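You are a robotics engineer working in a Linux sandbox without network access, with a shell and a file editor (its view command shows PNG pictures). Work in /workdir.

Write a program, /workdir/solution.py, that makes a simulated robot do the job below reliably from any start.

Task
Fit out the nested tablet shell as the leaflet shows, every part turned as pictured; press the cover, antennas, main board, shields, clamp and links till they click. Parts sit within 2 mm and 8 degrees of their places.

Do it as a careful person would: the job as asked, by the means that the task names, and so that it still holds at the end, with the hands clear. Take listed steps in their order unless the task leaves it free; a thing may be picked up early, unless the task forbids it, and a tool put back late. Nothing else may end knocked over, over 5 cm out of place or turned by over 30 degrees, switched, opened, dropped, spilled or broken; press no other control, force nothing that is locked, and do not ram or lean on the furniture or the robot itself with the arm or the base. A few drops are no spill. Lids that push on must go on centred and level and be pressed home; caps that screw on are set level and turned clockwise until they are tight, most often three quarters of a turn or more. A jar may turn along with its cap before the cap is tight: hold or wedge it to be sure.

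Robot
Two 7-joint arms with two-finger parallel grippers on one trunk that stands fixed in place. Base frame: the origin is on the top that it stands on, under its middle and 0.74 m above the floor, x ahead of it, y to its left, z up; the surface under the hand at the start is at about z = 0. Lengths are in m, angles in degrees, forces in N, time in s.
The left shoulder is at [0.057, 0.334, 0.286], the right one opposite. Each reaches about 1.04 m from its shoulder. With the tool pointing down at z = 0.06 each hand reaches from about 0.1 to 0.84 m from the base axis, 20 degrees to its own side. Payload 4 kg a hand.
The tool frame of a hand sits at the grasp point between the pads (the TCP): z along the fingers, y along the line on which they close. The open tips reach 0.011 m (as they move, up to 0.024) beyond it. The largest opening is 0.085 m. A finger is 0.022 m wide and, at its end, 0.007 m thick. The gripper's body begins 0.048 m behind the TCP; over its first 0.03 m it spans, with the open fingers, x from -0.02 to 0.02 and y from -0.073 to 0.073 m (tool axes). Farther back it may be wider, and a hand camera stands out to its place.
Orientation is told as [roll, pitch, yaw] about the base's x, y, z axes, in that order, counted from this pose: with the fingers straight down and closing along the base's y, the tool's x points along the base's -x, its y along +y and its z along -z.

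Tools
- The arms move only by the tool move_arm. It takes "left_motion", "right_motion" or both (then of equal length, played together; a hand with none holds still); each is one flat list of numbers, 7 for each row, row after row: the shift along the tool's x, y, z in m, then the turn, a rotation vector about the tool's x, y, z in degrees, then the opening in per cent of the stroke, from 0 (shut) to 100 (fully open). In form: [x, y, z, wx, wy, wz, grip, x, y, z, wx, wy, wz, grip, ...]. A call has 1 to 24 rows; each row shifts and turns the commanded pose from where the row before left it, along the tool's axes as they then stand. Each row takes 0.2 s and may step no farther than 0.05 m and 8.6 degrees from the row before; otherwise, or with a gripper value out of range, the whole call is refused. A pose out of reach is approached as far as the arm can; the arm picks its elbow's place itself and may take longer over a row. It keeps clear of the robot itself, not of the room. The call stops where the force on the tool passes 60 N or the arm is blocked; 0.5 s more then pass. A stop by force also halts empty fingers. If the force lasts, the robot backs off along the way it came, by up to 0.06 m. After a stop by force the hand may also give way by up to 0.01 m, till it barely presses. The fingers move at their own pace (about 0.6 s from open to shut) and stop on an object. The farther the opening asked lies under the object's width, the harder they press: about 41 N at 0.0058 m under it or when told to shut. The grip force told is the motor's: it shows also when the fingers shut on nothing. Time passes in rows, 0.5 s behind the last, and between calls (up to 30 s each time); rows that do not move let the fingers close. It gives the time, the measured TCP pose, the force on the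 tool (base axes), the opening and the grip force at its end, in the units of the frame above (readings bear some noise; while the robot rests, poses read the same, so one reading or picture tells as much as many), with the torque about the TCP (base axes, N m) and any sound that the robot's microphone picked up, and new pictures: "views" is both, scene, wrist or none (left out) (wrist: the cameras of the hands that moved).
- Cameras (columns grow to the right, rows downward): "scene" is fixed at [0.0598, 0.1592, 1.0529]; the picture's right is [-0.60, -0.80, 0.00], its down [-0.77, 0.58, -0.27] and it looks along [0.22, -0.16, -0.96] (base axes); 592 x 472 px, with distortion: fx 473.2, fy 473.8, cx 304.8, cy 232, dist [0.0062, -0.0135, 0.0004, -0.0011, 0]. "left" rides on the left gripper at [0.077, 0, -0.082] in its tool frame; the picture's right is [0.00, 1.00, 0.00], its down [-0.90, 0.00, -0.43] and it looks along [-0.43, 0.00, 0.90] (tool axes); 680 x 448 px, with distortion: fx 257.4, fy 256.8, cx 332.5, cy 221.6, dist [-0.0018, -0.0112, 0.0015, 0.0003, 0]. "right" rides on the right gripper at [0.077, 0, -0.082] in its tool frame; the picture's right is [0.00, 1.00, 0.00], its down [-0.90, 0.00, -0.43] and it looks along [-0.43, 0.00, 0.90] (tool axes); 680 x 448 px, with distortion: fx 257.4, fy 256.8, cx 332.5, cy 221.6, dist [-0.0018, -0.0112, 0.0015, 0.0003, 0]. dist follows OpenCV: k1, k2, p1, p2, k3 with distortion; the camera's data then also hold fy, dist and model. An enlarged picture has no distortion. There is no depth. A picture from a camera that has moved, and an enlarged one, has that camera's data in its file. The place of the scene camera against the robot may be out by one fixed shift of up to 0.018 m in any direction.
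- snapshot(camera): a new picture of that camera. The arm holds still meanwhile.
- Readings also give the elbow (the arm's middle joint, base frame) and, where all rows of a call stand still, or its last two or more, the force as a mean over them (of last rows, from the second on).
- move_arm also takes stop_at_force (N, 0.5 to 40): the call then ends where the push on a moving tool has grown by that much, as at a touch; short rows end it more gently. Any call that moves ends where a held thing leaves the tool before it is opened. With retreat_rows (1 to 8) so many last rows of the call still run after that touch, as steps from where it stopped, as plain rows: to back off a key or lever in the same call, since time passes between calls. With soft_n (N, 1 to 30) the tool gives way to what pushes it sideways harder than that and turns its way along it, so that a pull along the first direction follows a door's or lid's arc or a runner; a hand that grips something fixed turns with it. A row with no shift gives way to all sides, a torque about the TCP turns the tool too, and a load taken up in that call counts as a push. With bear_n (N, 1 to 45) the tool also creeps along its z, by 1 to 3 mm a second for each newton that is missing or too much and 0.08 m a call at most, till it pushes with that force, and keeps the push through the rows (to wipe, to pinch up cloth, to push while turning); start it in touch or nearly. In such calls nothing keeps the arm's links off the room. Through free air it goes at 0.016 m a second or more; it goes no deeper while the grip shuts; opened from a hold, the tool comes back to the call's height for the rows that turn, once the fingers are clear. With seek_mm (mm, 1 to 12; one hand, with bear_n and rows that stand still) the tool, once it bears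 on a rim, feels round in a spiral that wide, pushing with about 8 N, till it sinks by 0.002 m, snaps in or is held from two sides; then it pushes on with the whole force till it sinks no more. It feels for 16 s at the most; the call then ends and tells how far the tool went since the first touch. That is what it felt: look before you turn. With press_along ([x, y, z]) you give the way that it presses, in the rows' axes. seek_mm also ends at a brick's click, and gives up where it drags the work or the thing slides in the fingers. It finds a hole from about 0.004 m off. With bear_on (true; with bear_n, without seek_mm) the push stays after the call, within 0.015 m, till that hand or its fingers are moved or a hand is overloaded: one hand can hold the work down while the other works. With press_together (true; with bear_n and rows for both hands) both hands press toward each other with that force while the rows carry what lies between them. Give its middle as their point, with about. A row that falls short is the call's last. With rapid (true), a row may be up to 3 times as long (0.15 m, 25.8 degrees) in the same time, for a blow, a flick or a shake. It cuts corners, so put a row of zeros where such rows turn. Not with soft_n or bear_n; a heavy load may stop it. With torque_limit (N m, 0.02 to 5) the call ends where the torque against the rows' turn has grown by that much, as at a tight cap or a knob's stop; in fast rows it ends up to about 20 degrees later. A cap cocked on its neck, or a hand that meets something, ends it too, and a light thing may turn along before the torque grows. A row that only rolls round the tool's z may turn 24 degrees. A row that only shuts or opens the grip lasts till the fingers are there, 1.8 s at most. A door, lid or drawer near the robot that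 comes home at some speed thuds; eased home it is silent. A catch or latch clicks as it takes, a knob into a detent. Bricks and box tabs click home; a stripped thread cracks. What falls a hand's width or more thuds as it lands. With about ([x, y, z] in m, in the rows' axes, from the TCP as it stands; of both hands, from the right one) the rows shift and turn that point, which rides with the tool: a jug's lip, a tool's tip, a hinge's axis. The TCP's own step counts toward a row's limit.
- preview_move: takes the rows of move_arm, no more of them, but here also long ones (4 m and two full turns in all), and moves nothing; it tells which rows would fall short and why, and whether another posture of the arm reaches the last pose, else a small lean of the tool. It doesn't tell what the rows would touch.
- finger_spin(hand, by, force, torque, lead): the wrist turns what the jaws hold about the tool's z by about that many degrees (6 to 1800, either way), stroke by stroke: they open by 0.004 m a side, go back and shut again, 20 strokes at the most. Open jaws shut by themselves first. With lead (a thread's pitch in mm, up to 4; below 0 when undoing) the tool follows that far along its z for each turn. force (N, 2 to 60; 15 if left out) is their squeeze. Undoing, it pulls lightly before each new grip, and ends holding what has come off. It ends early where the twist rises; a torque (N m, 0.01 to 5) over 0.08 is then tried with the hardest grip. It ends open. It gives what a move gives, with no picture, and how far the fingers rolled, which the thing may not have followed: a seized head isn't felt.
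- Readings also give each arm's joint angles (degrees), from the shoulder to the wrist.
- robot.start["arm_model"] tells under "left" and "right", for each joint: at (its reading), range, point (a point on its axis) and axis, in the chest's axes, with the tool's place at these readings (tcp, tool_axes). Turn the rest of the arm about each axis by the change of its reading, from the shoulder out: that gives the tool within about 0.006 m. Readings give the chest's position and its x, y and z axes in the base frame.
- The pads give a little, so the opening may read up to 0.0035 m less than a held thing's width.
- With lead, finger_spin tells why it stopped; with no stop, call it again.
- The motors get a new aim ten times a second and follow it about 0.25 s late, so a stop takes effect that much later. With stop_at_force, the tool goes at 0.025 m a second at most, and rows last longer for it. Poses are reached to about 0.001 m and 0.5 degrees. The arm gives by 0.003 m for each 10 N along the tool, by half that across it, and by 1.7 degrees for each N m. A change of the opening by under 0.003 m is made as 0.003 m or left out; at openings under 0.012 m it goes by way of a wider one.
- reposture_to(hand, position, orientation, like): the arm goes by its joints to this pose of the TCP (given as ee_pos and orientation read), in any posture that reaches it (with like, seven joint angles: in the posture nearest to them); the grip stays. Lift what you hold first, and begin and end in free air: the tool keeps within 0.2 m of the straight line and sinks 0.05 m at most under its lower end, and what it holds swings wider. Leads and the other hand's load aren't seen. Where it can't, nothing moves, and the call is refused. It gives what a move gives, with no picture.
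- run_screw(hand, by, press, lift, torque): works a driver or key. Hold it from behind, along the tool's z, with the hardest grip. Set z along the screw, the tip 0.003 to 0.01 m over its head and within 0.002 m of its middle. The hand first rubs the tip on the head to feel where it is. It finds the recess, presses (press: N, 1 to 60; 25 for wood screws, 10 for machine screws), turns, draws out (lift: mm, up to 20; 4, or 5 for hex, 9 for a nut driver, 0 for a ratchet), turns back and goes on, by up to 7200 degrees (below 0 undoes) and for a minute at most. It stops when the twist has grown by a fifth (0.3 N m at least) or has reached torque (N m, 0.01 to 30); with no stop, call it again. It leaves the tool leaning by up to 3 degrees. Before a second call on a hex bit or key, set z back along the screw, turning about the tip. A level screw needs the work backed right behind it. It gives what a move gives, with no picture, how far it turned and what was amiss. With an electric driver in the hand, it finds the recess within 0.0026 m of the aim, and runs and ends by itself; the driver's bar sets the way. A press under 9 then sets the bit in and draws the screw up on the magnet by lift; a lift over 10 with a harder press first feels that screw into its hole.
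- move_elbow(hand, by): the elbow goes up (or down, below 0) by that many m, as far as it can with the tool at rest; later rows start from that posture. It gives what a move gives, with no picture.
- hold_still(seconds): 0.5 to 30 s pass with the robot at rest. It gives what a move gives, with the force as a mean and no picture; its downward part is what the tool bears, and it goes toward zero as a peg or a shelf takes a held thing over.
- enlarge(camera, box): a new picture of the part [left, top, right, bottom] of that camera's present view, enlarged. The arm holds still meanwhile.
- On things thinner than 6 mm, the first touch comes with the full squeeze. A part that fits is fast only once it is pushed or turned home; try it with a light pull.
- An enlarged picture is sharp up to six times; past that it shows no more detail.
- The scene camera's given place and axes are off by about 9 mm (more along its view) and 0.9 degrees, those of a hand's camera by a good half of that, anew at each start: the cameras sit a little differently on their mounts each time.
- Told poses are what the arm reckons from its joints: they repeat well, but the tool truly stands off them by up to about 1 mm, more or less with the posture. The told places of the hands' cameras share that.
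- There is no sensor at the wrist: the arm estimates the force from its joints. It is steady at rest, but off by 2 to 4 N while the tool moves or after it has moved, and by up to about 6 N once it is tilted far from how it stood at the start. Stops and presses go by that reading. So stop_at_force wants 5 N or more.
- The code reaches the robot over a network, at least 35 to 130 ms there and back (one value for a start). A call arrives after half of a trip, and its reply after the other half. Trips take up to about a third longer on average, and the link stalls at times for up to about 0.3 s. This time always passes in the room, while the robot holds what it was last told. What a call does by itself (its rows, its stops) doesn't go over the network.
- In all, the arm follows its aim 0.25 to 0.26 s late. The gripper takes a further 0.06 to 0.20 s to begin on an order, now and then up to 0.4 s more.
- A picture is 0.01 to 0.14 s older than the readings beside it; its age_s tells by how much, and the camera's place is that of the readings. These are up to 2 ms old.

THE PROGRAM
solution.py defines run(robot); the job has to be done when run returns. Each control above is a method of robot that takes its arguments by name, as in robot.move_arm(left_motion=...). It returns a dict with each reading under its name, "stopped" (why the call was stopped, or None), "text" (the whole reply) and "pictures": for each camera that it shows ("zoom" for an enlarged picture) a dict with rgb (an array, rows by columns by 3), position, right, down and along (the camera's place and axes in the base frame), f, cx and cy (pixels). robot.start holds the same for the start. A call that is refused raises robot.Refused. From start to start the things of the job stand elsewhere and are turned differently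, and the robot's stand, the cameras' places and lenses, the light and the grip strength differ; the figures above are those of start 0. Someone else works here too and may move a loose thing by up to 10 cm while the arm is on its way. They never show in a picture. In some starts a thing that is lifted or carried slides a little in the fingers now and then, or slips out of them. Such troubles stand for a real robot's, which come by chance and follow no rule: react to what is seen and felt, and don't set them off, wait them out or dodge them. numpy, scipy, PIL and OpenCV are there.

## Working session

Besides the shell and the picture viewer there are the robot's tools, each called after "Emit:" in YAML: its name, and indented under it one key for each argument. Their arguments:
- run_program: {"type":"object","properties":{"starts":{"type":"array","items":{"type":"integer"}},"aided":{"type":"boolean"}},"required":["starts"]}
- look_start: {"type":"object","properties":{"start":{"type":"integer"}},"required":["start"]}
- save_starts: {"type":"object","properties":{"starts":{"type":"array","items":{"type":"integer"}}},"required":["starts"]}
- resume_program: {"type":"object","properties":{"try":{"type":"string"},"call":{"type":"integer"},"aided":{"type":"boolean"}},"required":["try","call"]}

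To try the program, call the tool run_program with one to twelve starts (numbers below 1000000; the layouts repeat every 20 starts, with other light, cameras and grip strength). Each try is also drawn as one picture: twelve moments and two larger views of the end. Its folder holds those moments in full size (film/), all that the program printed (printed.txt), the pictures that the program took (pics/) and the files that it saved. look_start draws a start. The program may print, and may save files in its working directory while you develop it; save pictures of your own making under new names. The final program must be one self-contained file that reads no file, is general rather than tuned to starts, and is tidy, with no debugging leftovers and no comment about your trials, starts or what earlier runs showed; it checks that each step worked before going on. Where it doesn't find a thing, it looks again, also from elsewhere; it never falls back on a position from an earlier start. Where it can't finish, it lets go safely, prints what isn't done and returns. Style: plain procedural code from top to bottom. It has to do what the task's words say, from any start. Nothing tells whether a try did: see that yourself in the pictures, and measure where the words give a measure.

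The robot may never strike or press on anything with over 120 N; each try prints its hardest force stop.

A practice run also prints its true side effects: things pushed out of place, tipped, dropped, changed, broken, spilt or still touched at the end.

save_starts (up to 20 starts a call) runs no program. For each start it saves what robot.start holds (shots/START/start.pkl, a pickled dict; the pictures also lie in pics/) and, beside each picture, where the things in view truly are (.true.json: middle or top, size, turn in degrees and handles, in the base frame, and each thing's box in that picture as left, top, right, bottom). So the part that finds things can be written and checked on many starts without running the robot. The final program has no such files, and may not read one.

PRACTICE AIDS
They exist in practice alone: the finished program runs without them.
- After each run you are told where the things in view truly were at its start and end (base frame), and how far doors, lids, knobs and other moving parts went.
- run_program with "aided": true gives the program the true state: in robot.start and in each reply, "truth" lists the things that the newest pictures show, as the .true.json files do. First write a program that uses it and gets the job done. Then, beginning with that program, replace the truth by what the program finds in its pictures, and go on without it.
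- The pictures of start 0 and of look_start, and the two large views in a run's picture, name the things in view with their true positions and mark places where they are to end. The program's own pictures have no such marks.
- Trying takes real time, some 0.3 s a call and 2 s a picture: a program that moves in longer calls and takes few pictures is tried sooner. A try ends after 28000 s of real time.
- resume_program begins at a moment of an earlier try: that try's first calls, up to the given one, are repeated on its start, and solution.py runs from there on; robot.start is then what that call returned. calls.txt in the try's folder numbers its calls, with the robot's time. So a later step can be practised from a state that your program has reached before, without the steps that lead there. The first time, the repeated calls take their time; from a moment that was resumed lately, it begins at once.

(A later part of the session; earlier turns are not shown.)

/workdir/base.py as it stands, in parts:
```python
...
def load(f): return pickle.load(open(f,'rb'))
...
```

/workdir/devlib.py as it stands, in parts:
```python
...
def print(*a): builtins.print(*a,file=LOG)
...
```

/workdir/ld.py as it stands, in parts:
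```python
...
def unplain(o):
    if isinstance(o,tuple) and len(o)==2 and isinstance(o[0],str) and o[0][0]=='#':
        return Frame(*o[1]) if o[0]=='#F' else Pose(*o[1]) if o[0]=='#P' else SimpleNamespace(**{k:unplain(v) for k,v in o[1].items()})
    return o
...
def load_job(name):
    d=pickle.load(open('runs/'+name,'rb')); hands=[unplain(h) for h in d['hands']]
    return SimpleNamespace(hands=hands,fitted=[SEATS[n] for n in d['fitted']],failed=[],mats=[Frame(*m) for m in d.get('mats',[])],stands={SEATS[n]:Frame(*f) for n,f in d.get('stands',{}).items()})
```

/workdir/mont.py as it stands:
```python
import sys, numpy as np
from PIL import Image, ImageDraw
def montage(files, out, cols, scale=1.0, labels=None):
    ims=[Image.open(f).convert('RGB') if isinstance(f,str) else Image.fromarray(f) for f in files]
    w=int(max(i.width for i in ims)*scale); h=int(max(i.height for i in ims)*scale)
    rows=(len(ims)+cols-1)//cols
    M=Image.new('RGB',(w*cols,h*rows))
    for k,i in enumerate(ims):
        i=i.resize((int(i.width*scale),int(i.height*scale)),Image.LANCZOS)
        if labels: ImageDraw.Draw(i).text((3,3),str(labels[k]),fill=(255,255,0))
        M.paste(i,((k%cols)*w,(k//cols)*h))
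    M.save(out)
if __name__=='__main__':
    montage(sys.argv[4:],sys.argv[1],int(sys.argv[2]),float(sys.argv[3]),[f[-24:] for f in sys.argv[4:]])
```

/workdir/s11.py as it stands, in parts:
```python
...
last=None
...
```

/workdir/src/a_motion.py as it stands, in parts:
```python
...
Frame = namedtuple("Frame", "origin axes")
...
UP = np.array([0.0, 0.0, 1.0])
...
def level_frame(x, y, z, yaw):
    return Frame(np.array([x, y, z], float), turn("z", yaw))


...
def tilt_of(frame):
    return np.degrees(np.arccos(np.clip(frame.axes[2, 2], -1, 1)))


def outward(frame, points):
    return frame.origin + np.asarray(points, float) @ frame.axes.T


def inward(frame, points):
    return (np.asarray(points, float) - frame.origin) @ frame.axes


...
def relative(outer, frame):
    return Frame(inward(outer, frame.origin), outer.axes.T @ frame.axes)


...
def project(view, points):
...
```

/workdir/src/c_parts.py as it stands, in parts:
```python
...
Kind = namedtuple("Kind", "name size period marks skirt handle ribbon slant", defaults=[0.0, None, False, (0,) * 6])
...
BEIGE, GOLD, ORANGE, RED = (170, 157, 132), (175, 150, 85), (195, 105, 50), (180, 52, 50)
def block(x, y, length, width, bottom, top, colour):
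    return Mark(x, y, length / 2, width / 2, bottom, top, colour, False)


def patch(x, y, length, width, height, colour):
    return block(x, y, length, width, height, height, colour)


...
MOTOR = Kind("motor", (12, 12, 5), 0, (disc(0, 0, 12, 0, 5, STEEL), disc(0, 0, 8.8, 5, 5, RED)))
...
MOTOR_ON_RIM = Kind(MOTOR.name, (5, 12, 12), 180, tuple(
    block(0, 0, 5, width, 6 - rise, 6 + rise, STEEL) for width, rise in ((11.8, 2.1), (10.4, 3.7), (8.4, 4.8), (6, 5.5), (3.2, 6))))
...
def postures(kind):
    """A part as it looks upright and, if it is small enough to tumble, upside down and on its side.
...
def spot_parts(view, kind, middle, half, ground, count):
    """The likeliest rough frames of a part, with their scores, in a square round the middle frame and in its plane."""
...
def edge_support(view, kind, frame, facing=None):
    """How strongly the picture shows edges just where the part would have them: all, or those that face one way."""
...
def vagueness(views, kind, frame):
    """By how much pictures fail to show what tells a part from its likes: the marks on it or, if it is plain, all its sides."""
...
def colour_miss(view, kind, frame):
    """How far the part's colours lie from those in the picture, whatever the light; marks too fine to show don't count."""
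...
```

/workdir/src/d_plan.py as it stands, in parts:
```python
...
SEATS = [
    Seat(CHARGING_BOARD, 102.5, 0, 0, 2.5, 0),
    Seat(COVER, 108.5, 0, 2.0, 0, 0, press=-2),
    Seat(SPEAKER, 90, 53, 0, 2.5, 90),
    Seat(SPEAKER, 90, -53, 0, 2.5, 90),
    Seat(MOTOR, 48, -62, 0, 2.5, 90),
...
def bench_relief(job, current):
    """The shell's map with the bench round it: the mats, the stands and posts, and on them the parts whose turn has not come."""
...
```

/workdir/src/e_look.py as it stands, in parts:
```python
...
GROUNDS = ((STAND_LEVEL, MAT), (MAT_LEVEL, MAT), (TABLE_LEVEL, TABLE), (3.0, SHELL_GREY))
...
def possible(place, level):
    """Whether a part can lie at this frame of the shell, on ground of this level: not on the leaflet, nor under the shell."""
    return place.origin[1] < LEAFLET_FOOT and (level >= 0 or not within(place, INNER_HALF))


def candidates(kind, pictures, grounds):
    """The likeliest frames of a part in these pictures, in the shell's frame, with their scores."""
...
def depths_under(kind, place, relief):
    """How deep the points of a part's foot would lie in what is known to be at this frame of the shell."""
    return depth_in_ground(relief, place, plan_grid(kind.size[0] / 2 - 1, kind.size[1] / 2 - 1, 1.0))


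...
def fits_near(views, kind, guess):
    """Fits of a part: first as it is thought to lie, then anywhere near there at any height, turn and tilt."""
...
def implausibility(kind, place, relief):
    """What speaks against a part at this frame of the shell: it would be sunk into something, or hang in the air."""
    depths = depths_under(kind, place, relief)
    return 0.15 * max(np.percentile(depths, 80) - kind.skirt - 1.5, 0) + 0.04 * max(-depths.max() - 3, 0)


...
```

```bash
cd /workdir && ls runs/057_start265 runs/062_start245 | head; ls runs/063_*/rim*.pkl; cat ld.py; cat ds.py; cat lg2.sh; cat sh.sh; df -h /workdir | tail -1; for s in 261 265 266 270; do echo == $s; grep -n -A40 "STATE j04" runs/063_start$s/log.txt | grep -v nudged | grep -v push | cut -c1-220; done
```

```text
runs/057_start265:

runs/062_start245:
runs/063_start261/rim0.pkl
runs/063_start261/rim1.pkl
runs/063_start265/rim0.pkl
runs/063_start266/rim0.pkl
runs/063_start266/rim1.pkl
runs/063_start270/rim0.pkl
import glob,pickle,sys,time
for f in sorted(glob.glob('src/*.py')): exec(open(f).read())
np.set_printoptions(precision=2,suppress=True,linewidth=200)
KINDS={s.kind.name:s.kind for s in SEATS}
def unplain(o):
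    if isinstance(o,tuple) and len(o)==2 and isinstance(o[0],str) and o[0][0]=='#':
        return Frame(*o[1]) if o[0]=='#F' else Pose(*o[1]) if o[0]=='#P' else SimpleNamespace(**{k:unplain(v) for k,v in o[1].items()})
    return o
def fits(run): return [(n,unplain(v),g,F,s) for n,v,g,F,s in pickle.load(open(glob.glob('runs/%s*/fits.pkl'%run)[0],'rb'))]
def overlay(v,kind,F,col=(255,0,255)):
    im=v.image.copy()
    p,n,d=edges_of(kind); eye=inward(F,v.camera.origin)
    p=p-np.outer(d*(np.sum((eye-p)*n,-1)>0),UP)
    for q in project(v,outward(F,p)): cv2.circle(im,(int(round(q[0]*8)),int(round(q[1]*8))),8,col,-1,cv2.LINE_AA,3)
    return im
def load_job(name):
    d=pickle.load(open('runs/'+name,'rb')); hands=[unplain(h) for h in d['hands']]
    return SimpleNamespace(hands=hands,fitted=[SEATS[n] for n in d['fitted']],failed=[],mats=[Frame(*m) for m in d.get('mats',[])],stands={SEATS[n]:Frame(*f) for n,f in d.get('stands',{}).items()})
# labelled exam records of a run
from ld import *
import re
KN={'kitted charging board':CHARGING_BOARD,'vibration motor':MOTOR,'headphone jack':JACK,'volume key block':KEYS,'rear camera':REAR_CAMERA,'front camera':FRONT_CAMERA,'battery cell':CELL,'speaker box':SPEAKER,'port cover':COVER,'ribbon clamp':CLAMP,'main board':MAIN_BOARD,'large shield':LARGE_SHIELD,'small shield':SMALL_SHIELD,'antenna':ANTENNA,'battery link':LINK}
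def exams(run):
    for f in sorted(glob.glob('runs/%s*/log.txt'%run)):
        d=f[:-7]
        for blk in open(f).read().split('===== ')[1:]:
            n=int(blk.split()[0]); blk=blk.split('RECHECK')[0]
            for m in re.finditer(r'exam#(\d+) \w sup (-?[\d.]+|-inf)',blk): yield d,n,int(m.group(1)),float(m.group(2))
def load_exam(d,n,k):
    r=pickle.load(open(d+'rec%03d.pkl'%k,'rb')); views=[unplain(v) for v in r['views']]; guess=Frame(*r['guess']); shell=Frame(*r['shell'])
    T=[(np.array(t['centre'])*1000,t) for t in r['truth']]
    T=[(np.linalg.norm((c-guess.origin)[:2]),c,t) for c,t in T]
    t=min(T,key=lambda x:x[0],default=None)
    return SimpleNamespace(views=views,guess=guess,shell=shell,F=Frame(*r['F']),true=t,kind=SEATS[n].kind,seat=SEATS[n])
@lru_cache(maxsize=4)
def state(d,n):
    job=load_job(d[5:]+'j%02d.pkl'%n); return job,bench_relief(job,SEATS[n])
#!/bin/bash
python3 lg.py "$@" | sed 's/ [0-9]*:[lr]\(-\?[0-9]\+\)\?\b//g; s/DEV DROP at /D/g; s/GAVE UP could not be fitted/GAVEUP/g; s/what looks like is something else/else/g; s/do not get down beside /notdown/g; s/did not close on /noclose/g; s/the \(left\|right\) hand did not get through (something holds it back)/heldback/g; s/the \(left\|right\) hand did not get through (stopped in[^>]*/stopped/g; s/\.\]/]/g; s/\. / /g; s/held thing left the tool/SLIP/g' | tr -s ' \n' | grep -v '^ *$' | grep -v '^ *[0-9]*: [lr][-0-9]* <D0.[0-9]*> [lr][-0-9]* ok *$' | cut -c1-${W:-230}
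#!/bin/bash
# sh.sh RUN_START STEP [maxlines]: log of one step
awk -v n=$2 '/^=====/{on=($2==n)} on' runs/$1*/log.txt | grep -v "stops so far: 1'\]\|^STATE\|TRUTH" | sed 's/; the commanded pose is now the measured one//; s/  */ /g' | cut -c1-${4:-150} | head -${3:-30}
/dev/vda        252G  8.1G   74G  10% /
== 261
73:STATE j04.pkl after call 252 real 793s cpu 175s
74-   exam#9 r sup 0.95/1  [223.1 -42.7] z 13.0 yaw 90 tilt 0.0 moved 1.0 | true [-0.4  0.   0.5] tilt 0 yaw -108.0
75-  carry left grip 270 0 [0. 0. 1.] drop 0.0 d 509
76-   conf#10 sup 0.70 [-0.32 -0.68]
79-   open 7.0 gap 11.6 sq 19.7 F [ 0.  -2.  -0.2] t=441.9
80-  REST [ 19. -31.   0.] -45
81-   hold 11 0.25 sup0 0.66 sup 0.68 gap 11.6
82-   shell 5 [-0.44 -0.02  0.18] 0.01
85-   open 18.0 gap 17.6 sq 0.1 F [ 0.2 -0.8 -0.2] t=454.9
86-  carry left grip 0 66.0 [-3.67  0.   10.35] drop 0.0 d 503
87-   conf#12 sup 0.85 [-0.29 -0.61]
90-   open 7.0 gap 11.6 sq 19.2 F [ 0.5 -5.6 -4.7] t=473.9
92-   open 18.0 gap 17.6 sq 0.0 F [-0.5 -0.1 -0.3] t=482.4
93-   stood#13 [(array([-0.2,  3.2,  6.5]), 90)]
94-  carry left grip 270 0 [0.  0.  4.1] drop 0.0 d 338
97-   open -0.0 gap 5.2 sq 37.7 F [ 0.2 -1.6 -2.2] t=492.8
98-  REST [167.73 -18.15  -8.5 ] 4
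99-   shell 7 [-0.25 -0.01  0.07] -0.07
102-   open 11.0 gap 10.8 sq 0.0 F [-0.4 -1.6 -1.3] t=506.3
103-===== PLACE 0 [167.73 -18.15  -8.5 ] 4.241239071788172
104-   over#18 left at 177 -28 z 114
105-   elbow reposture_to left [-54.3, 23.9, -62.9, 55.2, 22.7, 111.7, 2.2] -> [-20.8, 14.9, -0.2, 57.1, 0.3, 108.0, 20.7] t=526 
106-   over#19 left at 107 -98 z 133
107-   over#20 left at 247 -98 z 133
108-   over#21 left at 247 42 z 133
109-   over#22 left at 107 42 z 133
110-   exam#14 l sup 0.93/156 NONE [167.3 -17.6] z 5.7 yaw -175 tilt 14.9 moved 2.6 | true [-1.3 -1.6  2.9] tilt 90 yaw 4.0
111-the motor is not there
112-  carry left grip 90 0 [0.  1.  4.1] drop 0.0 d 468
== 265
80:STATE j04.pkl after call 258 real 801s cpu 177s
81-   exam#12 l sup 0.91/1  [ 229.5 -135.1] z 13.0 yaw 89 tilt 0.0 moved 0.2 | true [-0.6  0.1  0.5] tilt 0 yaw -104.0
82-  carry left grip 270 0 [0. 0. 1.] drop 0.0 d 553
83-   conf#13 sup 0.65 [ 0.52 -0.34]
86-   open 7.0 gap 11.6 sq 25.9 F [-0.8 -0.4 -0.4] t=443.0
87-  REST [ 19. -31.   0.] -45
88-   hold 14 -0.5 sup0 0.62 sup 0.76 gap 11.6
89-   shell 6 [-0.05  0.29  0.13] 0.02
92-   open 18.0 gap 17.6 sq 0.0 F [ 0.8 -0.9  0.8] t=456.7
93-  carry left grip 0 66.0 [-3.67  0.   10.35] drop 0.0 d 553
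94-   conf#15 sup 0.85 [-0.16  0.83]
97-   open 7.0 gap 11.6 sq 26.0 F [-0.6  1.5  6.7] t=477.5
99-   open 18.0 gap 17.6 sq 0.2 F [ 0.2  0.3 -1.5] t=486.0
100-   stood#16 [(array([-0.9, -2.4,  5.5]), 90)]
101-  carry left grip 90 0 [0.  0.  4.7] drop 3.6 d 402
104-   open -0.0 gap 5.2 sq 47.5 F [ 1.2 -0.5 -0.3] t=496.4
105-  REST [ 235.88 -144.1    -8.5 ] 101
106-   shell 3 [-1.02 -1.02  0.29] 0.05
109-   open 11.0 gap 10.8 sq 0.2 F [ 0.  -1.  -0.7] t=508.6
110-===== PLACE 0 [ 235.88 -144.1    -8.5 ] 101.28867854609229
111-   elbow reposture_to left [-58.1, 28.7, -78.8, 55.9, 31.0, 114.4, -5.0] -> [-20.5, 14.4, 0.2, 57.6, 0.2, 108.1, 20.6] t=522 
112-   over#10 left at 264 -139 z 114
113-   over#11 left at 194 -209 z 133
114-   over#12 left at 334 -209 z 133
115-   over#13 left at 334 -69 z 133
116-   over#14 left at 194 -69 z 133
117-   exam#17 l sup 0.65/152 NONE [ 223.8 -143.6] z 5.5 yaw 119 tilt 24.1 moved 13.0 | true [-2.  -0.4  3.2] tilt 90 yaw 96.0
118-the motor is not there
119-  carry left grip 90 0 [0.  9.  4.1] drop 0.0 d 536
== 266
67:STATE j04.pkl after call 226 real 726s cpu 159s
68-   exam#9 l sup 0.96/1  [ 347.4 -147.2] z 13.0 yaw 90 tilt 0.0 moved 0.1 | true [ 0.  -0.1  0.5] tilt 0 yaw -64.0
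69-  carry left grip 270 -15 [-0.   -9.    3.35] drop 0.0 d 642
70-   conf#10 sup 0.69 [-0.15  0.14]
73-   open 7.0 gap 12.0 sq 19.2 F [-1.8 -0.8 -0.8] t=397.7
74-  REST [ 19. -31.   0.] -45
75-   hold 11 0.75 sup0 0.62 sup 0.69 gap 12.0
76-   shell 3 [0.35 0.15 0.09] -0.03
79-   open 18.0 gap 17.6 sq 0.2 F [-2.4  0.  -0.7] t=416.9
80-   elbow reposture_to left [-39.1, 17.0, -29.2, 56.4, 8.5, 108.5, 13.8] -> [-20.6, 14.7, 0.6, 57.3, -0.2, 108.1, 21.4] t=426 
81-  carry left grip 0 66.0 [-3.67  0.   10.35] drop 0.0 d 551
82-   conf#12 sup 0.85 [0.95 0.2 ]
85-   open 7.0 gap 11.2 sq 21.5 F [-2.6 -1.3  1.5] t=440.5
87-   open 18.0 gap 18.3 sq 0.7 F [-1.4  0.3  3.4] t=448.9
88-   stood#13 [(array([0. , 1.6, 6.5]), 90)]
89-  carry left grip 270 -15 [0.   0.   4.21] drop 0.0 d 489
92-   open -0.0 gap 4.8 sq 40.9 F [-2.5  0.8 -0.9] t=459.6
93-  REST [ 335.25 -163.55   -8.5 ] 32
94-   shell 0 [-0.  0.  0.] 0.00
97-   open 11.0 gap 10.8 sq 0.1 F [-2.5 -0.9 -1.5] t=473.1
98-===== PLACE 0 [ 335.25 -163.55   -8.5 ] 31.665743863105224
99-   ## 306 preview_move t=0 ['(row 10: the arm would meet the other arm; short by 0.002 m and 5.0 de']
100-   CANNOT left J [55.5, 63.4, -43.2, 65.6, 28.4, 56.8, -123.5] -> ([ 222. -275.  114.] yaw -45 lean 0 d 647 az -75) .. ([ 222. -275.  114.] yaw -45 lean 0 d 647 az -75)
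101-   ## 307 preview_move t=0 ['(row 9: the arm would meet the other arm; short by 0.002 m and 6.0 deg']
102-   CANNOT left J [55.5, 63.4, -43.2, 65.6, 28.4, 56.8, -123.5] -> ([ 222. -330.  114.] yaw -45 lean 0 d 699 az -76) .. ([ 222. -330.  114.] yaw -45 lean 0 d 699 az -76)
103-   over#14 left at 306 -151 z 114
104-   elbow reposture_to left [-54.7, 23.2, -62.8, 55.8, 22.2, 111.2, 2.7] -> [-21.5, 14.9, -0.6, 56.8, 0.1, 108.5, 21.0] t=497 
105-   over#15 left at 236 -221 z 133
106-   ## 323 preview_move t=0 ['(row 3: the arm would meet the other arm; short by 0.004 m and 10.0 de']
107-   CANNOT left J [54.8, 49.8, -44.5, 78.2, 35.9, 66.7, 76.7] -> ([ 178. -265.  192.] yaw 225 lean -35 d 558 az -63) .. ([ 178. -265.  192.] yaw 225 lean -35 d 558 az -63)
== 270
81:STATE j04.pkl after call 258 real 802s cpu 162s
82-   exam#10 r sup 0.93/1  [ 311.7 -179.7] z 13.0 yaw 90 tilt 0.0 moved 1.8 | true [-0.1  0.1  0.5] tilt 0 yaw -64.0
83-   ## 272 preview_move t=0 ["(row 12: the arm would meet the robot's body; short by 0.044 m and 7.0"]
84-   CANNOT left J [-22.0, 14.7, -1.5, 57.3, 0.2, 107.9, 20.8] -> ([275. 200.  34.] yaw 220 lean 66 d 341 az -90) .. ([296. 217.  40.] yaw 220 lean -24 d 338 az -6)
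85-   ## 273 preview_move t=0 ["(row 11: the arm would meet the robot's body; short by 0.004 m and 0.0"]
86-   CANNOT left J [-22.0, 14.7, -1.5, 57.3, 0.2, 107.9, 20.8] -> ([272. 204.  34.] yaw 205 lean 66 d 284 az -100) .. ([298. 215.  40.] yaw 205 lean -24 d 361 az -11)
87-  carry right grip 270 0 [0. 0. 1.] drop 0.0 d 270
88-   conf#11 sup 0.59 [ 0.07 -0.02]
91-   open 7.0 gap 12.0 sq 18.5 F [-1.7  1.7  1. ] t=435.5
92-  REST [ 19. -31.   0.] -30
93-   hold 12 0.0 sup0 0.74 sup 0.74 gap 12.0
94-   shell 4 [ 0.13 -0.19 -0.08] 0.00
97-   open 18.0 gap 17.7 sq 0.0 F [-1.3  0.9  1. ] t=449.5
98-  carry left grip 0 66.0 [-3.67  0.   10.35] drop 0.0 d 412
99-   conf#13 sup 0.89 [ 0.47 -0.57]
102-   open 7.0 gap 11.5 sq 18.1 F [1.5 1.8 2.9] t=470.8
104-   open 18.0 gap 17.9 sq 1.0 F [1.5 1.2 3.4] t=479.5
105-   stood#14 [(array([ 0.8, -1.9,  6.5]), 90)]
106-  carry left grip 90 0 [0.  0.  4.7] drop 3.6 d 268
109-   open -0.0 gap 5.3 sq 35.3 F [0.4 2.6 0.8] t=489.8
110-  REST [ 319.47 -184.26   -8.5 ] 117
111-   shell 1 [ 0.09  0.13 -0.03] 0.01
114-   open 11.0 gap 10.8 sq 0.2 F [-0.3  1.2  0.3] t=511.7
115-===== PLACE 0 [ 319.47 -184.26   -8.5 ] 116.58243718884107
116-   over#14 left at 355 -181 z 114
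117-   elbow reposture_to left [-54.7, 23.0, -62.0, 56.2, 21.7, 110.9, 2.6] -> [-20.6, 14.5, 0.3, 57.5, 0.1, 107.8, 21.1] t=532 
118-   over#15 left at 285 -251 z 133
119-   over#16 left at 425 -251 z 133
120-   over#17 left at 425 -111 z 133
121-   over#18 left at 285 -111 z 133
```

```bash
cd /workdir && cat > last.sh <<'E'
#!/bin/bash
# last.sh RUN: montage of the last enlarged picture of each start
python3 mont.py v/last.jpg 3 0.75 $(for d in runs/$1_*; do ls $d/pics/*zoom*.png | tail -1; done)
E
chmod +x last.sh; ls runs/063_start261/pics | tail -3; grep -h "exam#" runs/063_start{261,265,266,270}/log.txt | grep "tilt 90" | cut -c1-200
cat > s60.py <<'E'
from ld import *
ims=[]
for f in sorted(glob.glob('runs/063*/rim*.pkl')):
    r=pickle.load(open(f,'rb')); views=[unplain(v) for v in r['views']]; shell=Frame(*r['shell'])
    t=[t for t in r['truth'] if 'motor' in t['name']][0]; c=np.array(t['centre'])*1000
    print(f,inward(shell,c),t['tilt'],t['yaw'],r['overs'])
    row=[]
    for v in views:
        p=project(v,c).astype(int); im=np.pad(v.image,((200,200),(200,200),(0,0)))[p[1]+200-130:p[1]+200+130,p[0]+200-130:p[0]+200+130]; row.append(im)
    d=f[:f.rfind('/')]
    for o in range(*r['overs']):
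        if len(row)>=5: break
        h,v,m,hf=pickle.load(open(d+'/over%02d.pkl'%o,'rb'))['pics'][0]; v=unplain(v)
        p=project(v,c).astype(int)
        if not (0<p[0]<v.image.shape[1] and 0<p[1]<v.image.shape[0]): continue
        im=np.pad(v.image,((200,200),(200,200),(0,0)))[p[1]+200-45:p[1]+200+45,p[0]+200-45:p[0]+200+45]; row.append(cv2.resize(im,(260,260),interpolation=cv2.INTER_CUBIC))
    while len(row)<5: row.append(np.zeros((260,260,3),np.uint8))
    ims.append(np.hstack(row))
cv2.imwrite('v/a.jpg',np.vstack(ims)[...,::-1])
E
python3 s60.py
```

```text
447_zoom.png
451_zoom.json
451_zoom.png
   exam#14 l sup 0.93/156 NONE [167.3 -17.6] z 5.7 yaw -175 tilt 14.9 moved 2.6 | true [-1.3 -1.6  2.9] tilt 90 yaw 4.0
   exam#15 l sup 0.85/98 NONE [201.1 -44.4] z 5.0 yaw 44 tilt 5.4 moved 1.9 | true [-0.1 -1.2  3.5] tilt 90 yaw 45.0
   exam#17 l sup 0.65/152 NONE [ 223.8 -143.6] z 5.5 yaw 119 tilt 24.1 moved 13.0 | true [-2.  -0.4  3.2] tilt 90 yaw 96.0
   exam#14 l sup 0.92/92 SIDE [ 334.5 -162.4] z 5.0 yaw 31 tilt 0.0 moved 1.7 | true [ 0.2 -0.1  0. ] tilt 90 yaw 32.0
   exam#15 l sup 0.87/138 NONE [320.1 -97.9] z 5.0 yaw -124 tilt 1.6 moved 4.3 | true [-0.3 -0.2  3.5] tilt 90 yaw 56.0
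   exam#15 l sup 0.95/106 NONE [ 317.5 -185.4] z 4.8 yaw 115 tilt 6.5 moved 1.2 | true [ 0.7 -0.7  3.7] tilt 90 yaw -64.0
runs/063_start261/rim0.pkl [169.03 -19.47  -2.5 ] 90 4.0 (18, 23)
runs/063_start261/rim1.pkl [202.03 -44.48  -2.5 ] 90 45.0 (23, 28)
runs/063_start265/rim0.pkl [ 224.27 -146.62   -2.5 ] 90 96.0 (10, 15)
runs/063_start266/rim0.pkl [ 334.55 -162.23   -2.5 ] 90 32.0 (14, 19)
runs/063_start266/rim1.pkl [320.4  -98.26  -2.5 ] 90 56.0 (19, 24)
runs/063_start270/rim0.pkl [ 318.39 -184.55   -2.5 ] 90 -64.0 (14, 19)
```

View /workdir/v/a.jpg

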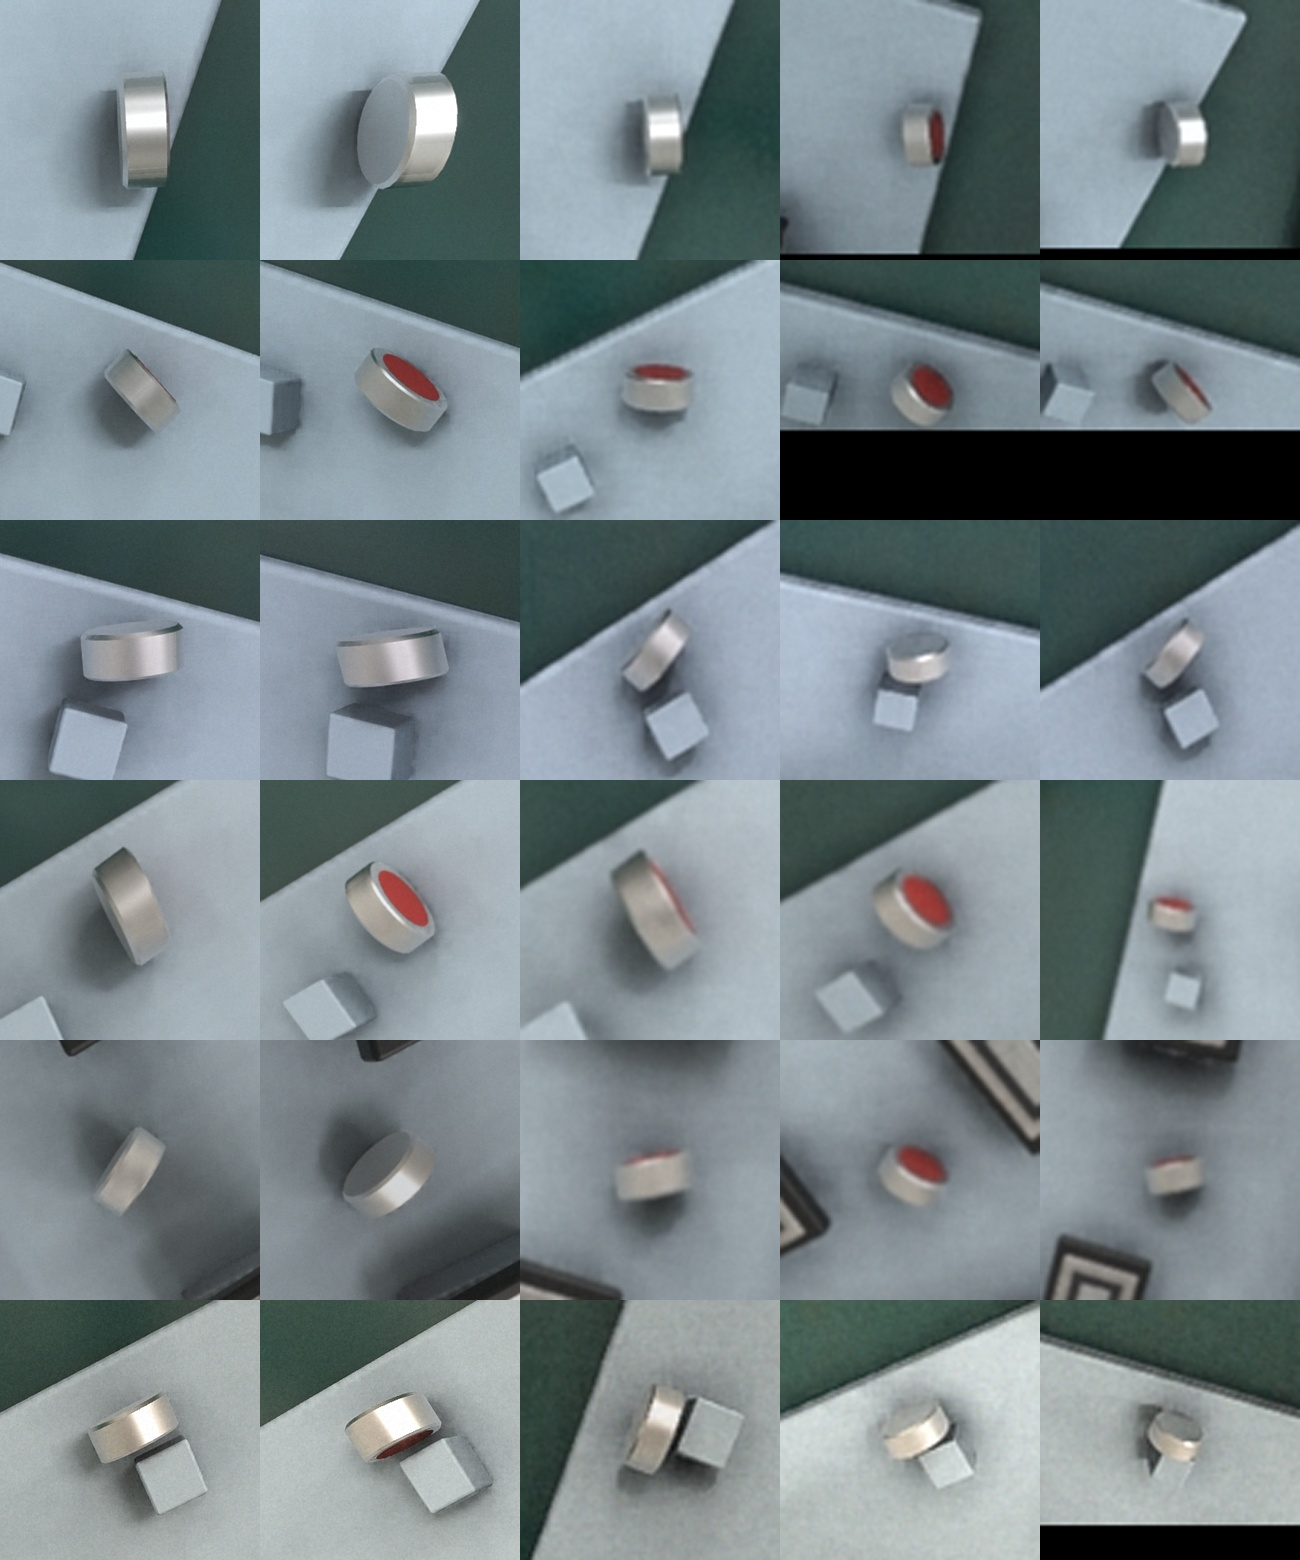

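```bash
cd /workdir && cat > s61.py <<'E'
from ld import *
cv2.setNumThreads(1)
for f in sorted(glob.glob('runs/063*/rim*.pkl')):
    r=pickle.load(open(f,'rb')); views=[unplain(v) for v in r['views']]; shell=Frame(*r['shell']); guess=Frame(*r['guess'])
    d=f[:f.rfind('/')]; job=load_job(d[5:]+'/j04.pkl'); relief=bench_relief(job,SEATS[4])
    t=[t for t in r['truth'] if 'motor' in t['name']][0]; c=np.array(t['centre'])*1000
    print(f,inward(shell,c),t['yaw'])
    for shape in postures(MOTOR):
        res=[]
        for support,frame in fits_near(views,shape,guess):
            place=relative(shell,frame)
            res.append((support-2*vagueness(views,shape,frame)-implausibility(shape,place,relief),support,frame))
        res.sort(key=lambda x:-x[0])
        for s,sup,F in res[:1]+([max(res,key=lambda x:x[1])] if shape is MOTOR_ON_RIM else []):
            sides=np.array([[edge_support(v,shape,F,fc) for fc in ((1,0),(-1,0),(0,1),(0,-1))] for v in views])
            print('  ',shape.size,len(shape.marks),'score %.2f sup %.2f vag %.2f imp %.2f tilt %.0f'%(s,sup,vagueness(views,shape,F),implausibility(shape,relative(shell,F),relief),tilt_of(F)),outward(F,UP*shape.size[2]/2)-c,sides.ravel(),'col',[round(colour_miss(v,shape,F),2) for v in views])
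E
time python3 s61.py
```

```text
runs/063_start261/rim0.pkl [169.03 -19.47  -2.5 ] 4.0
   (12, 12, 5) 2 score -0.44 sup -0.14 vag 0.10 imp 0.09 tilt 41 [ 0.61 -0.9   5.61] [0.52 0.45 0.43 0.13 0.4  0.54 0.37 0.61] col [np.float32(0.63), np.float32(0.54)]
   (12, 12, 5) 1 score -0.47 sup 0.52 vag 0.45 imp 0.09 tilt 10 [ 0.98 -1.54  2.8 ] [0.08 0.74 0.35 0.23 0.24 0.72 0.23 0.5 ] col [np.float32(0.1), np.float32(0.13)]
   (5, 12, 12) 5 score 0.57 sup 0.93 vag 0.18 imp 0.00 tilt 15 [0.43 1.33 0.48] [0.86 0.74 0.42 0.41 0.86 0.77 0.44 0.42] col [np.float32(0.06), np.float32(0.05)]
   (5, 12, 12) 5 score 0.57 sup 0.93 vag 0.18 imp 0.00 tilt 15 [0.43 1.33 0.48] [0.86 0.74 0.42 0.41 0.86 0.77 0.44 0.42] col [np.float32(0.06), np.float32(0.05)]
runs/063_start261/rim1.pkl [202.03 -44.48  -2.5 ] 45.0
   (12, 12, 5) 2 score -0.08 sup 0.34 vag 0.11 imp 0.20 tilt 40 [-3.04  2.89 -5.07] [0.22 0.35 0.16 0.42 0.36 0.34 0.22 0.51] col [np.float32(0.58), np.float32(0.22)]
   (12, 12, 5) 1 score -0.41 sup 0.51 vag 0.46 imp 0.00 tilt 12 [ 2.17 -0.44 -1.37] [0.26 0.6  0.19 0.32 0.09 0.79 0.57 0.18] col [np.float32(0.14), np.float32(0.09)]
   (5, 12, 12) 5 score 0.52 sup 0.85 vag 0.17 imp 0.00 tilt 5 [ 0.16  1.52 -0.06] [0.86 0.73 0.32 0.34 0.64 0.8  0.79 0.54] col [np.float32(0.06), np.float32(0.08)]
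   (5, 12, 12) 5 score 0.52 sup 0.85 vag 0.17 imp 0.00 tilt 5 [ 0.16  1.52 -0.06] [0.86 0.73 0.32 0.34 0.64 0.8  0.79 0.54] col [np.float32(0.06), np.float32(0.08)]
runs/063_start265/rim0.pkl [ 224.27 -146.62   -2.5 ] 96.0
   (12, 12, 5) 2 score -0.53 sup -0.19 vag 0.17 imp 0.00 tilt 18 [-0.63 -1.93 -3.65] [0.48 0.44 0.35 0.34 0.47 0.39 0.43 0.15] col [np.float32(0.59), np.float32(0.56)]
   (12, 12, 5) 1 score -0.15 sup 0.55 vag 0.35 imp 0.00 tilt 1 [-0.64 -0.2  -1.64] [0.29 0.64 0.38 0.43 0.44 0.62 0.46 0.21] col [np.float32(0.14), np.float32(0.14)]
   (5, 12, 12) 5 score 0.22 sup 0.57 vag 0.17 imp 0.00 tilt 10 [ 0.36  0.2  -0.07] [0.48 0.4  0.36 0.67 0.54 0.49 0.5  0.6 ] col [np.float32(0.06), np.float32(0.06)]
   (5, 12, 12) 5 score 0.01 sup 0.65 vag 0.32 imp 0.00 tilt 24 [ 0.61  0.3  -0.02] [0.41 0.36 0.37 0.41 0.5  0.2  0.53 0.63] col [np.float32(0.1), np.float32(0.14)]
runs/063_start266/rim0.pkl [ 334.55 -162.23   -2.5 ] 32.0
   (12, 12, 5) 2 score 0.11 sup 0.46 vag 0.01 imp 0.32 tilt 45 [-1.81  1.98 -5.9 ] [0.31 0.27 0.07 0.45 0.44 0.29 0.31 0.63] col [np.float32(0.54), np.float32(0.14)]
   (12, 12, 5) 1 score -1.18 sup 0.38 vag 0.56 imp 0.43 tilt 4 [-1.39  2.14 10.78] [0.66 0.04 0.11 0.25 0.03 0.52 0.25 0.19] col [np.float32(0.1), np.float32(0.05)]
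   (5, 12, 12) 5 score 0.68 sup 0.92 vag 0.12 imp 0.00 tilt 4 [-0.22  0.07 -0.46] [0.76 0.5  0.5  0.9  0.69 0.47 0.76 0.89] col [np.float32(0.03), np.float32(0.01)]
   (5, 12, 12) 5 score 0.68 sup 0.92 vag 0.12 imp 0.00 tilt 4 [-0.22  0.07 -0.46] [0.76 0.5  0.5  0.9  0.69 0.47 0.76 0.89] col [np.float32(0.03), np.float32(0.01)]
runs/063_start266/rim1.pkl [320.4  -98.26  -2.5 ] 56.0
   (12, 12, 5) 2 score -0.77 sup -0.28 vag 0.25 imp 0.00 tilt 41 [ 1.79 -0.37  2.62] [0.27 0.25 0.24 0.3  0.42 0.05 0.39 0.19] col [np.float32(0.56), np.float32(0.54)]
   (12, 12, 5) 1 score -0.38 sup 0.43 vag 0.40 imp 0.00 tilt 38 [-0.39  0.55 -0.49] [0.23 0.07 0.13 0.38 0.66 0.34 0.37 0.33] col [np.float32(0.01), np.float32(0.02)]
   (5, 12, 12) 5 score 0.02 sup 0.87 vag 0.42 imp 0.00 tilt 2 [0.34 0.14 0.04] [0.8  0.65 0.67 0.31 0.59 0.74 0.04 0.56] col [np.float32(0.02), np.float32(0.02)]
   (5, 12, 12) 5 score 0.02 sup 0.87 vag 0.42 imp 0.00 tilt 2 [0.34 0.14 0.04] [0.8  0.65 0.67 0.31 0.59 0.74 0.04 0.56] col [np.float32(0.02), np.float32(0.02)]
runs/063_start270/rim0.pkl [ 318.39 -184.55   -2.5 ] -64.0
   (12, 12, 5) 2 score -0.24 sup -0.04 vag 0.10 imp 0.00 tilt 42 [-1.9  -0.89 -1.19] [0.53 0.28 0.43 0.26 0.65 0.47 0.5  0.32] col [np.float32(0.49), np.float32(0.46)]
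   (12, 12, 5) 1 score -0.21 sup 0.49 vag 0.35 imp 0.00 tilt 3 [-2.4  -1.45 -3.03] [0.61 0.22 0.43 0.18 0.66 0.5  0.45 0.32] col [np.float32(0.04), np.float32(0.04)]
   (5, 12, 12) 5 score 0.59 sup 0.95 vag 0.18 imp 0.00 tilt 7 [-0.47  0.32 -0.27] [0.85 0.6  0.45 0.81 0.83 0.8  0.73 0.39] col [np.float32(0.07), np.float32(0.1)]
   (5, 12, 12) 5 score 0.59 sup 0.95 vag 0.18 imp 0.00 tilt 7 [-0.47  0.32 -0.27] [0.85 0.6  0.45 0.81 0.83 0.8  0.73 0.39] col [np.float32(0.07), np.float32(0.1)]
real	0m22.782s
user	0m22.845s
sys	0m0.124s
```

```bash
cd /workdir && cat > s62.py <<'E'
from ld import *
cv2.setNumThreads(1)
for f in sorted(glob.glob('runs/063*/rim*.pkl')):
    r=pickle.load(open(f,'rb')); shell=Frame(*r['shell'])
    d=f[:f.rfind('/')]; job=load_job(d[5:]+'/j04.pkl'); relief=bench_relief(job,SEATS[4])
    t=[t for t in r['truth'] if 'motor' in t['name']][0]; c=inward(shell,np.array(t['centre'])*1000)
    pics=[]
    for o in range(*r['overs']):
        h,v,m,hf=pickle.load(open(d+'/over%02d.pkl'%o,'rb'))['pics'][0]; pics.append((unplain(h),unplain(v),m,hf))
    print(f)
    for P in (pics[:1],pics[1:]):
        out=''
        for number,shape in enumerate(postures(MOTOR)):
            found=[]
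            for score,frame in candidates(shape,P,GROUNDS[min(number,1):]):
                taken=np.median(depths_under(shape,frame,relief))>min(3.5,1-frame.origin[2])
                found.append((score-0.2*number-0.5*taken,np.linalg.norm((frame.origin-c)[:2])))
            out+=' | %d: true %.2f false %s'%(number,max([s for s,e in found if e<9],default=-9),np.array(sorted([s for s,e in found if e>=9],reverse=True)[:3]))
        print(out)
E
time python3 s62.py
```

```text
runs/063_start261/rim0.pkl
 | 0: true -1.25 false [-0.97 -1.19 -1.3 ] | 1: true -9.00 false [ 0.4   0.36 -0.02] | 2: true -0.49 false [ 0.25  0.16 -0.23]
 | 0: true -0.21 false [-0.85 -1.07 -1.13] | 1: true -0.06 false [ 0.4  -0.22 -0.26] | 2: true 0.54 false [0.67 0.44 0.21]
runs/063_start261/rim1.pkl
 | 0: true -0.41 false [] | 1: true -9.00 false [-0.54 -0.69 -0.89] | 2: true -9.00 false [ 0.34  0.04 -0.5 ]
 | 0: true -0.97 false [ 0.1   0.04 -0.  ] | 1: true 0.03 false [ 0.13 -0.18 -0.3 ] | 2: true -9.00 false [ 0.4   0.35 -0.44]
runs/063_start265/rim0.pkl
 | 0: true -9.00 false [-1.71 -1.78 -1.79] | 1: true -0.94 false [-0.42 -0.45 -0.66] | 2: true -9.00 false [ 0.   -0.63 -0.88]
 | 0: true -9.00 false [-0.37 -0.61 -0.62] | 1: true -9.00 false [ 0.38  0.11 -0.52] | 2: true -0.18 false [ 0.31  0.05 -0.02]
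runs/063_start266/rim0.pkl
 | 0: true -0.86 false [-2.14 -2.17 -2.24] | 1: true -0.74 false [-0.48 -0.64 -0.76] | 2: true 0.49 false [ 0.21 -0.74 -0.86]
 | 0: true -0.30 false [ 0.28 -0.7  -0.71] | 1: true 0.05 false [-0.26 -0.26 -0.35] | 2: true -0.35 false [ 0.47 -0.06 -0.14]
runs/063_start266/rim1.pkl
 | 0: true -9.00 false [-1.9  -1.99 -2.02] | 1: true -0.74 false [-0.39 -0.71 -0.76] | 2: true -0.33 false [-0.59 -0.76 -0.83]
 | 0: true -0.61 false [-0.71 -0.73 -0.85] | 1: true 0.07 false [-0.34 -0.42 -0.44] | 2: true 0.34 false [0.5  0.18 0.05]
runs/063_start270/rim0.pkl
 | 0: true -9.00 false [-1.32] | 1: true -9.00 false [-0.39 -0.5  -0.62] | 2: true 0.11 false [-0.32 -0.73 -1.02]
 | 0: true -9.00 false [-0.55 -0.7  -0.71] | 1: true -0.67 false [-0.02 -0.19 -0.24] | 2: true -0.87 false [-0.37 -0.5  -0.53]
real	1m9.741s
user	1m9.493s
sys	0m0.428s
```

```bash
cd /workdir && cat > s63.py <<'E'
from ld import *
cv2.setNumThreads(1)
REDRIM=Kind('m',(8,12,8),360,(block(-1.5,0,5,12,0,8,(180,170,160)),patch(2.5,0,3,8,8,RED)))
WARM=Kind('m',(6,12,8),180,(block(0,0,6,12,0,8,(195,180,165)),))
for f in sorted(glob.glob('runs/063*/rim*.pkl')):
    r=pickle.load(open(f,'rb')); shell=Frame(*r['shell'])
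    d=f[:f.rfind('/')]; job=load_job(d[5:]+'/j04.pkl'); relief=bench_relief(job,SEATS[4])
    t=[t for t in r['truth'] if 'motor' in t['name']][0]; c=inward(shell,np.array(t['centre'])*1000)
    pics=[]
    for o in range(*r['overs']):
        h,v,m,hf=pickle.load(open(d+'/over%02d.pkl'%o,'rb'))['pics'][0]; pics.append((unplain(h),unplain(v),m,hf))
    print(f)
    for P in (pics[:1],pics[1:]):
        out=''
        for number,kind in enumerate(postures(MOTOR)+[REDRIM,WARM]):
            spots=[(score,relative(hand.shell,frame)) for hand, view, middle, half in P for level, colour in GROUNDS[1:]
             for score, frame in spot_parts(view, kind, level_frame(*middle + UP * (level - kind.skirt), 0), half + 20, colour, 3)
             if score > 0.2 and possible(relative(hand.shell, frame), level)]
            found=[]
            for score,frame in spots:
                taken=np.median(depths_under(kind,frame,relief))>min(3.5,1-frame.origin[2])
                found.append((score-0.5*taken,np.linalg.norm((frame.origin-c)[:2])))
            out+='|%d: %.2f %s'%(number,max([s for s,e in found if e<9],default=0),np.array(sorted([s for s,e in found if e>=9],reverse=True)[:2]))
        print(out)
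E
time python3 s63.py
```

```text
runs/063_start261/rim0.pkl
|0: -0.29 [ 0.27 -0.24]|1: 0.00 [0.57 0.34]|2: 0.04 [0.79 0.53]|3: 0.23 [0.5 0.2]|4: 0.31 [0.4  0.22]
|0: 0.44 [0.46 0.23]|1: 0.04 [0.62 0.59]|2: 0.24 [0.67 0.67]|3: 0.74 [0.65 0.37]|4: 0.68 [0.63 0.56]
runs/063_start261/rim1.pkl
|0: 0.45 []|1: 0.00 [0.58 0.52]|2: 0.00 [0.67 0.56]|3: 0.78 [0.33 0.27]|4: 0.45 [0.5  0.48]
|0: 0.25 [0.7  0.56]|1: 0.44 [0.62 0.57]|2: 0.00 [0.68 0.68]|3: 0.64 [0.79 0.47]|4: 0.48 [0.54 0.52]
runs/063_start265/rim0.pkl
|0: 0.00 [ 0.48 -0.04]|1: -0.05 [0.55 0.51]|2: 0.00 [0.68 0.63]|3: 0.33 [ 0.38 -0.12]|4: 0.00 [0.51 0.49]
|0: 0.00 [0.52 0.2 ]|1: 0.00 [0.58 0.58]|2: 0.47 [0.71 0.67]|3: 0.53 [0.48 0.46]|4: 0.56 [0.63 0.54]
runs/063_start266/rim0.pkl
|0: 0.22 [-0.04 -0.05]|1: 0.31 [0.45 0.43]|2: 0.42 [0.63 0.52]|3: 0.31 [0.36 0.27]|4: 0.51 [0.47 0.45]
|0: 0.41 [0.59 0.58]|1: 0.45 [0.66 0.65]|2: 0.37 [0.77 0.67]|3: 0.71 [0.71 0.61]|4: 0.56 [0.64 0.62]
runs/063_start266/rim1.pkl
|0: 0.00 [-0.04 -0.04]|1: 0.39 [ 0.03 -0.  ]|2: 0.48 [0.55 0.13]|3: 0.31 [0.36 0.36]|4: 0.56 [0.06 0.02]
|0: 0.69 [0.09 0.08]|1: 0.41 [0.57 0.57]|2: 0.55 [0.69 0.68]|3: 0.91 [0.49 0.36]|4: 0.56 [0.52 0.52]
runs/063_start270/rim0.pkl
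|0: 0.00 [-0.3]|1: 0.00 [0.52 0.35]|2: -0.07 [0.57 0.56]|3: 0.22 [ 0.22 -0.18]|4: 0.36 [0.43 0.09]
|0: 0.00 [0.57 0.45]|1: -0.19 [0.51 0.5 ]|2: 0.01 [0.61 0.56]|3: 0.63 [0.47 0.44]|4: 0.54 [0.53 0.51]
real	3m32.852s
user	3m32.423s
sys	0m0.584s
```

```bash
cd /workdir && for s in 263 264 268 271 261; do echo == $s; grep -A60 "STATE j04" runs/063_start$s/log.txt | grep -A14 "open 18.0" | head -16| grep -v "^  File\|^    " | cut -c1-200; grep -i "motor" runs/063_start$s/printed.txt | head -3; done
```

```text
== 263
   open 18.0 gap 18.3 sq 0.0 F [-1.7  0.4  1.2] t=614.1
<run_path>.Trouble: no hand can turn the motor over
== 264
   open 18.0 gap 17.6 sq 0.2 F [ 1.3 -0.7  0.3] t=396.5
  carry left grip 0 66.0 [-3.67  0.   10.35] drop 0.0 d 456
   conf#15 sup 0.85 [-0.33 -0.68]
   nudged 1 [-0.21 -0.28  0.03] F [ 2.5 -1.6 -1.6]
   push [-0.41  0.32  0.13] F [ 2.5 -1.2 -1.9]
   ## 308 move_arm t=417 ['stopped in row 1 (left hand): the held thing left the tool; the commanded pose is now the measured one']
   open 7.0 gap 6.0 sq 0.1 F [ 2.5 -1.2 -1.4] t=417.4
<run_path>.Trouble: the fingers did not close on the motor
== 268
   open 18.0 gap 17.7 sq 0.1 F [-0.7  0.7 -1.1] t=343.3
   elbow reposture_to right [-2.7, 14.4, 26.8, 58.8, -6.8, 108.4, 26.6] -> [-19.1, 14.0, 2.0, 58.2, -0.5, 107.9, 20.9] t=352 
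  carry right grip 0 66.0 [-3.67  0.   10.35] drop 0.0 d 353
   conf#11 sup 0.74 [ 0.56 -0.15]
   nudged 1 [ 0.26 -0.49 -0.29] F [ 0.7 -0.6  0. ]
   push [ 0.46 -0.19  0.61] F [-1.2 -0.6  0.6]
   open 7.0 gap 11.3 sq 19.9 F [-1.2 -0.6  0.9] t=362.9
   ## 268 move_arm t=367 ['stopped in row 13 (right hand): the held thing left the tool; the commanded pose is now the measured one']
== 271
   open 18.0 gap 17.7 sq 0.0 F [-0.3 -0.3  1.5] t=503.7
  carry left grip 0 66.0 [-3.67  0.   10.35] drop 0.0 d 443
   conf#18 sup 0.70 [ 0.31 -0.47]
   nudged 1 [ 0.2  -0.17  0.03] F [-1.2  0.  -2.3]
   push [ 0.4  -0.17  0.03] F [-0.5  0.  -2.3]
   ## 360 move_arm t=524 ['stopped in row 1 (left hand): the held thing left the tool; the commanded pose is now the measured one']
   open 7.0 gap 6.4 sq 0.2 F [-1.  -0.6 -3.1] t=523.8
<run_path>.Trouble: the fingers did not close on the motor
== 261
   open 18.0 gap 17.6 sq 0.1 F [ 0.2 -0.8 -0.2] t=454.9
  carry left grip 0 66.0 [-3.67  0.   10.35] drop 0.0 d 503
   conf#12 sup 0.85 [-0.29 -0.61]
   nudged 1 [ 0.08  0.36 -0.09] F [ 0.1 -4.9 -7.5]
   push [ 0.18 -0.54  0.71] F [ 0.1 -4.3 -7. ]
   open 7.0 gap 11.6 sq 19.2 F [ 0.5 -5.6 -4.7] t=473.9
   push [-0.46 -0.25  0.27] F [-0.5 -0.2 -0.5]
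   open 18.0 gap 17.6 sq 0.0 F [-0.5 -0.1 -0.3] t=482.4
   stood#13 [(array([-0.2,  3.2,  6.5]), 90)]
  carry left grip 270 0 [0.  0.  4.1] drop 0.0 d 338
   nudged 1 [-0.1  -0.5  -0.14] F [ 0.4 -2.1 -2.9]
   push [-0.2   0.2  -0.04] F [ 0.1 -1.6 -2.4]
   open -0.0 gap 5.2 sq 37.7 F [ 0.2 -1.6 -2.2] t=492.8
  REST [167.73 -18.15  -8.5 ] 4
   shell 7 [-0.25 -0.01  0.07] -0.07
   nudged 4 [-0.13 -0.06  0.  ] F [ 0.  -3.4 -1.8]
```

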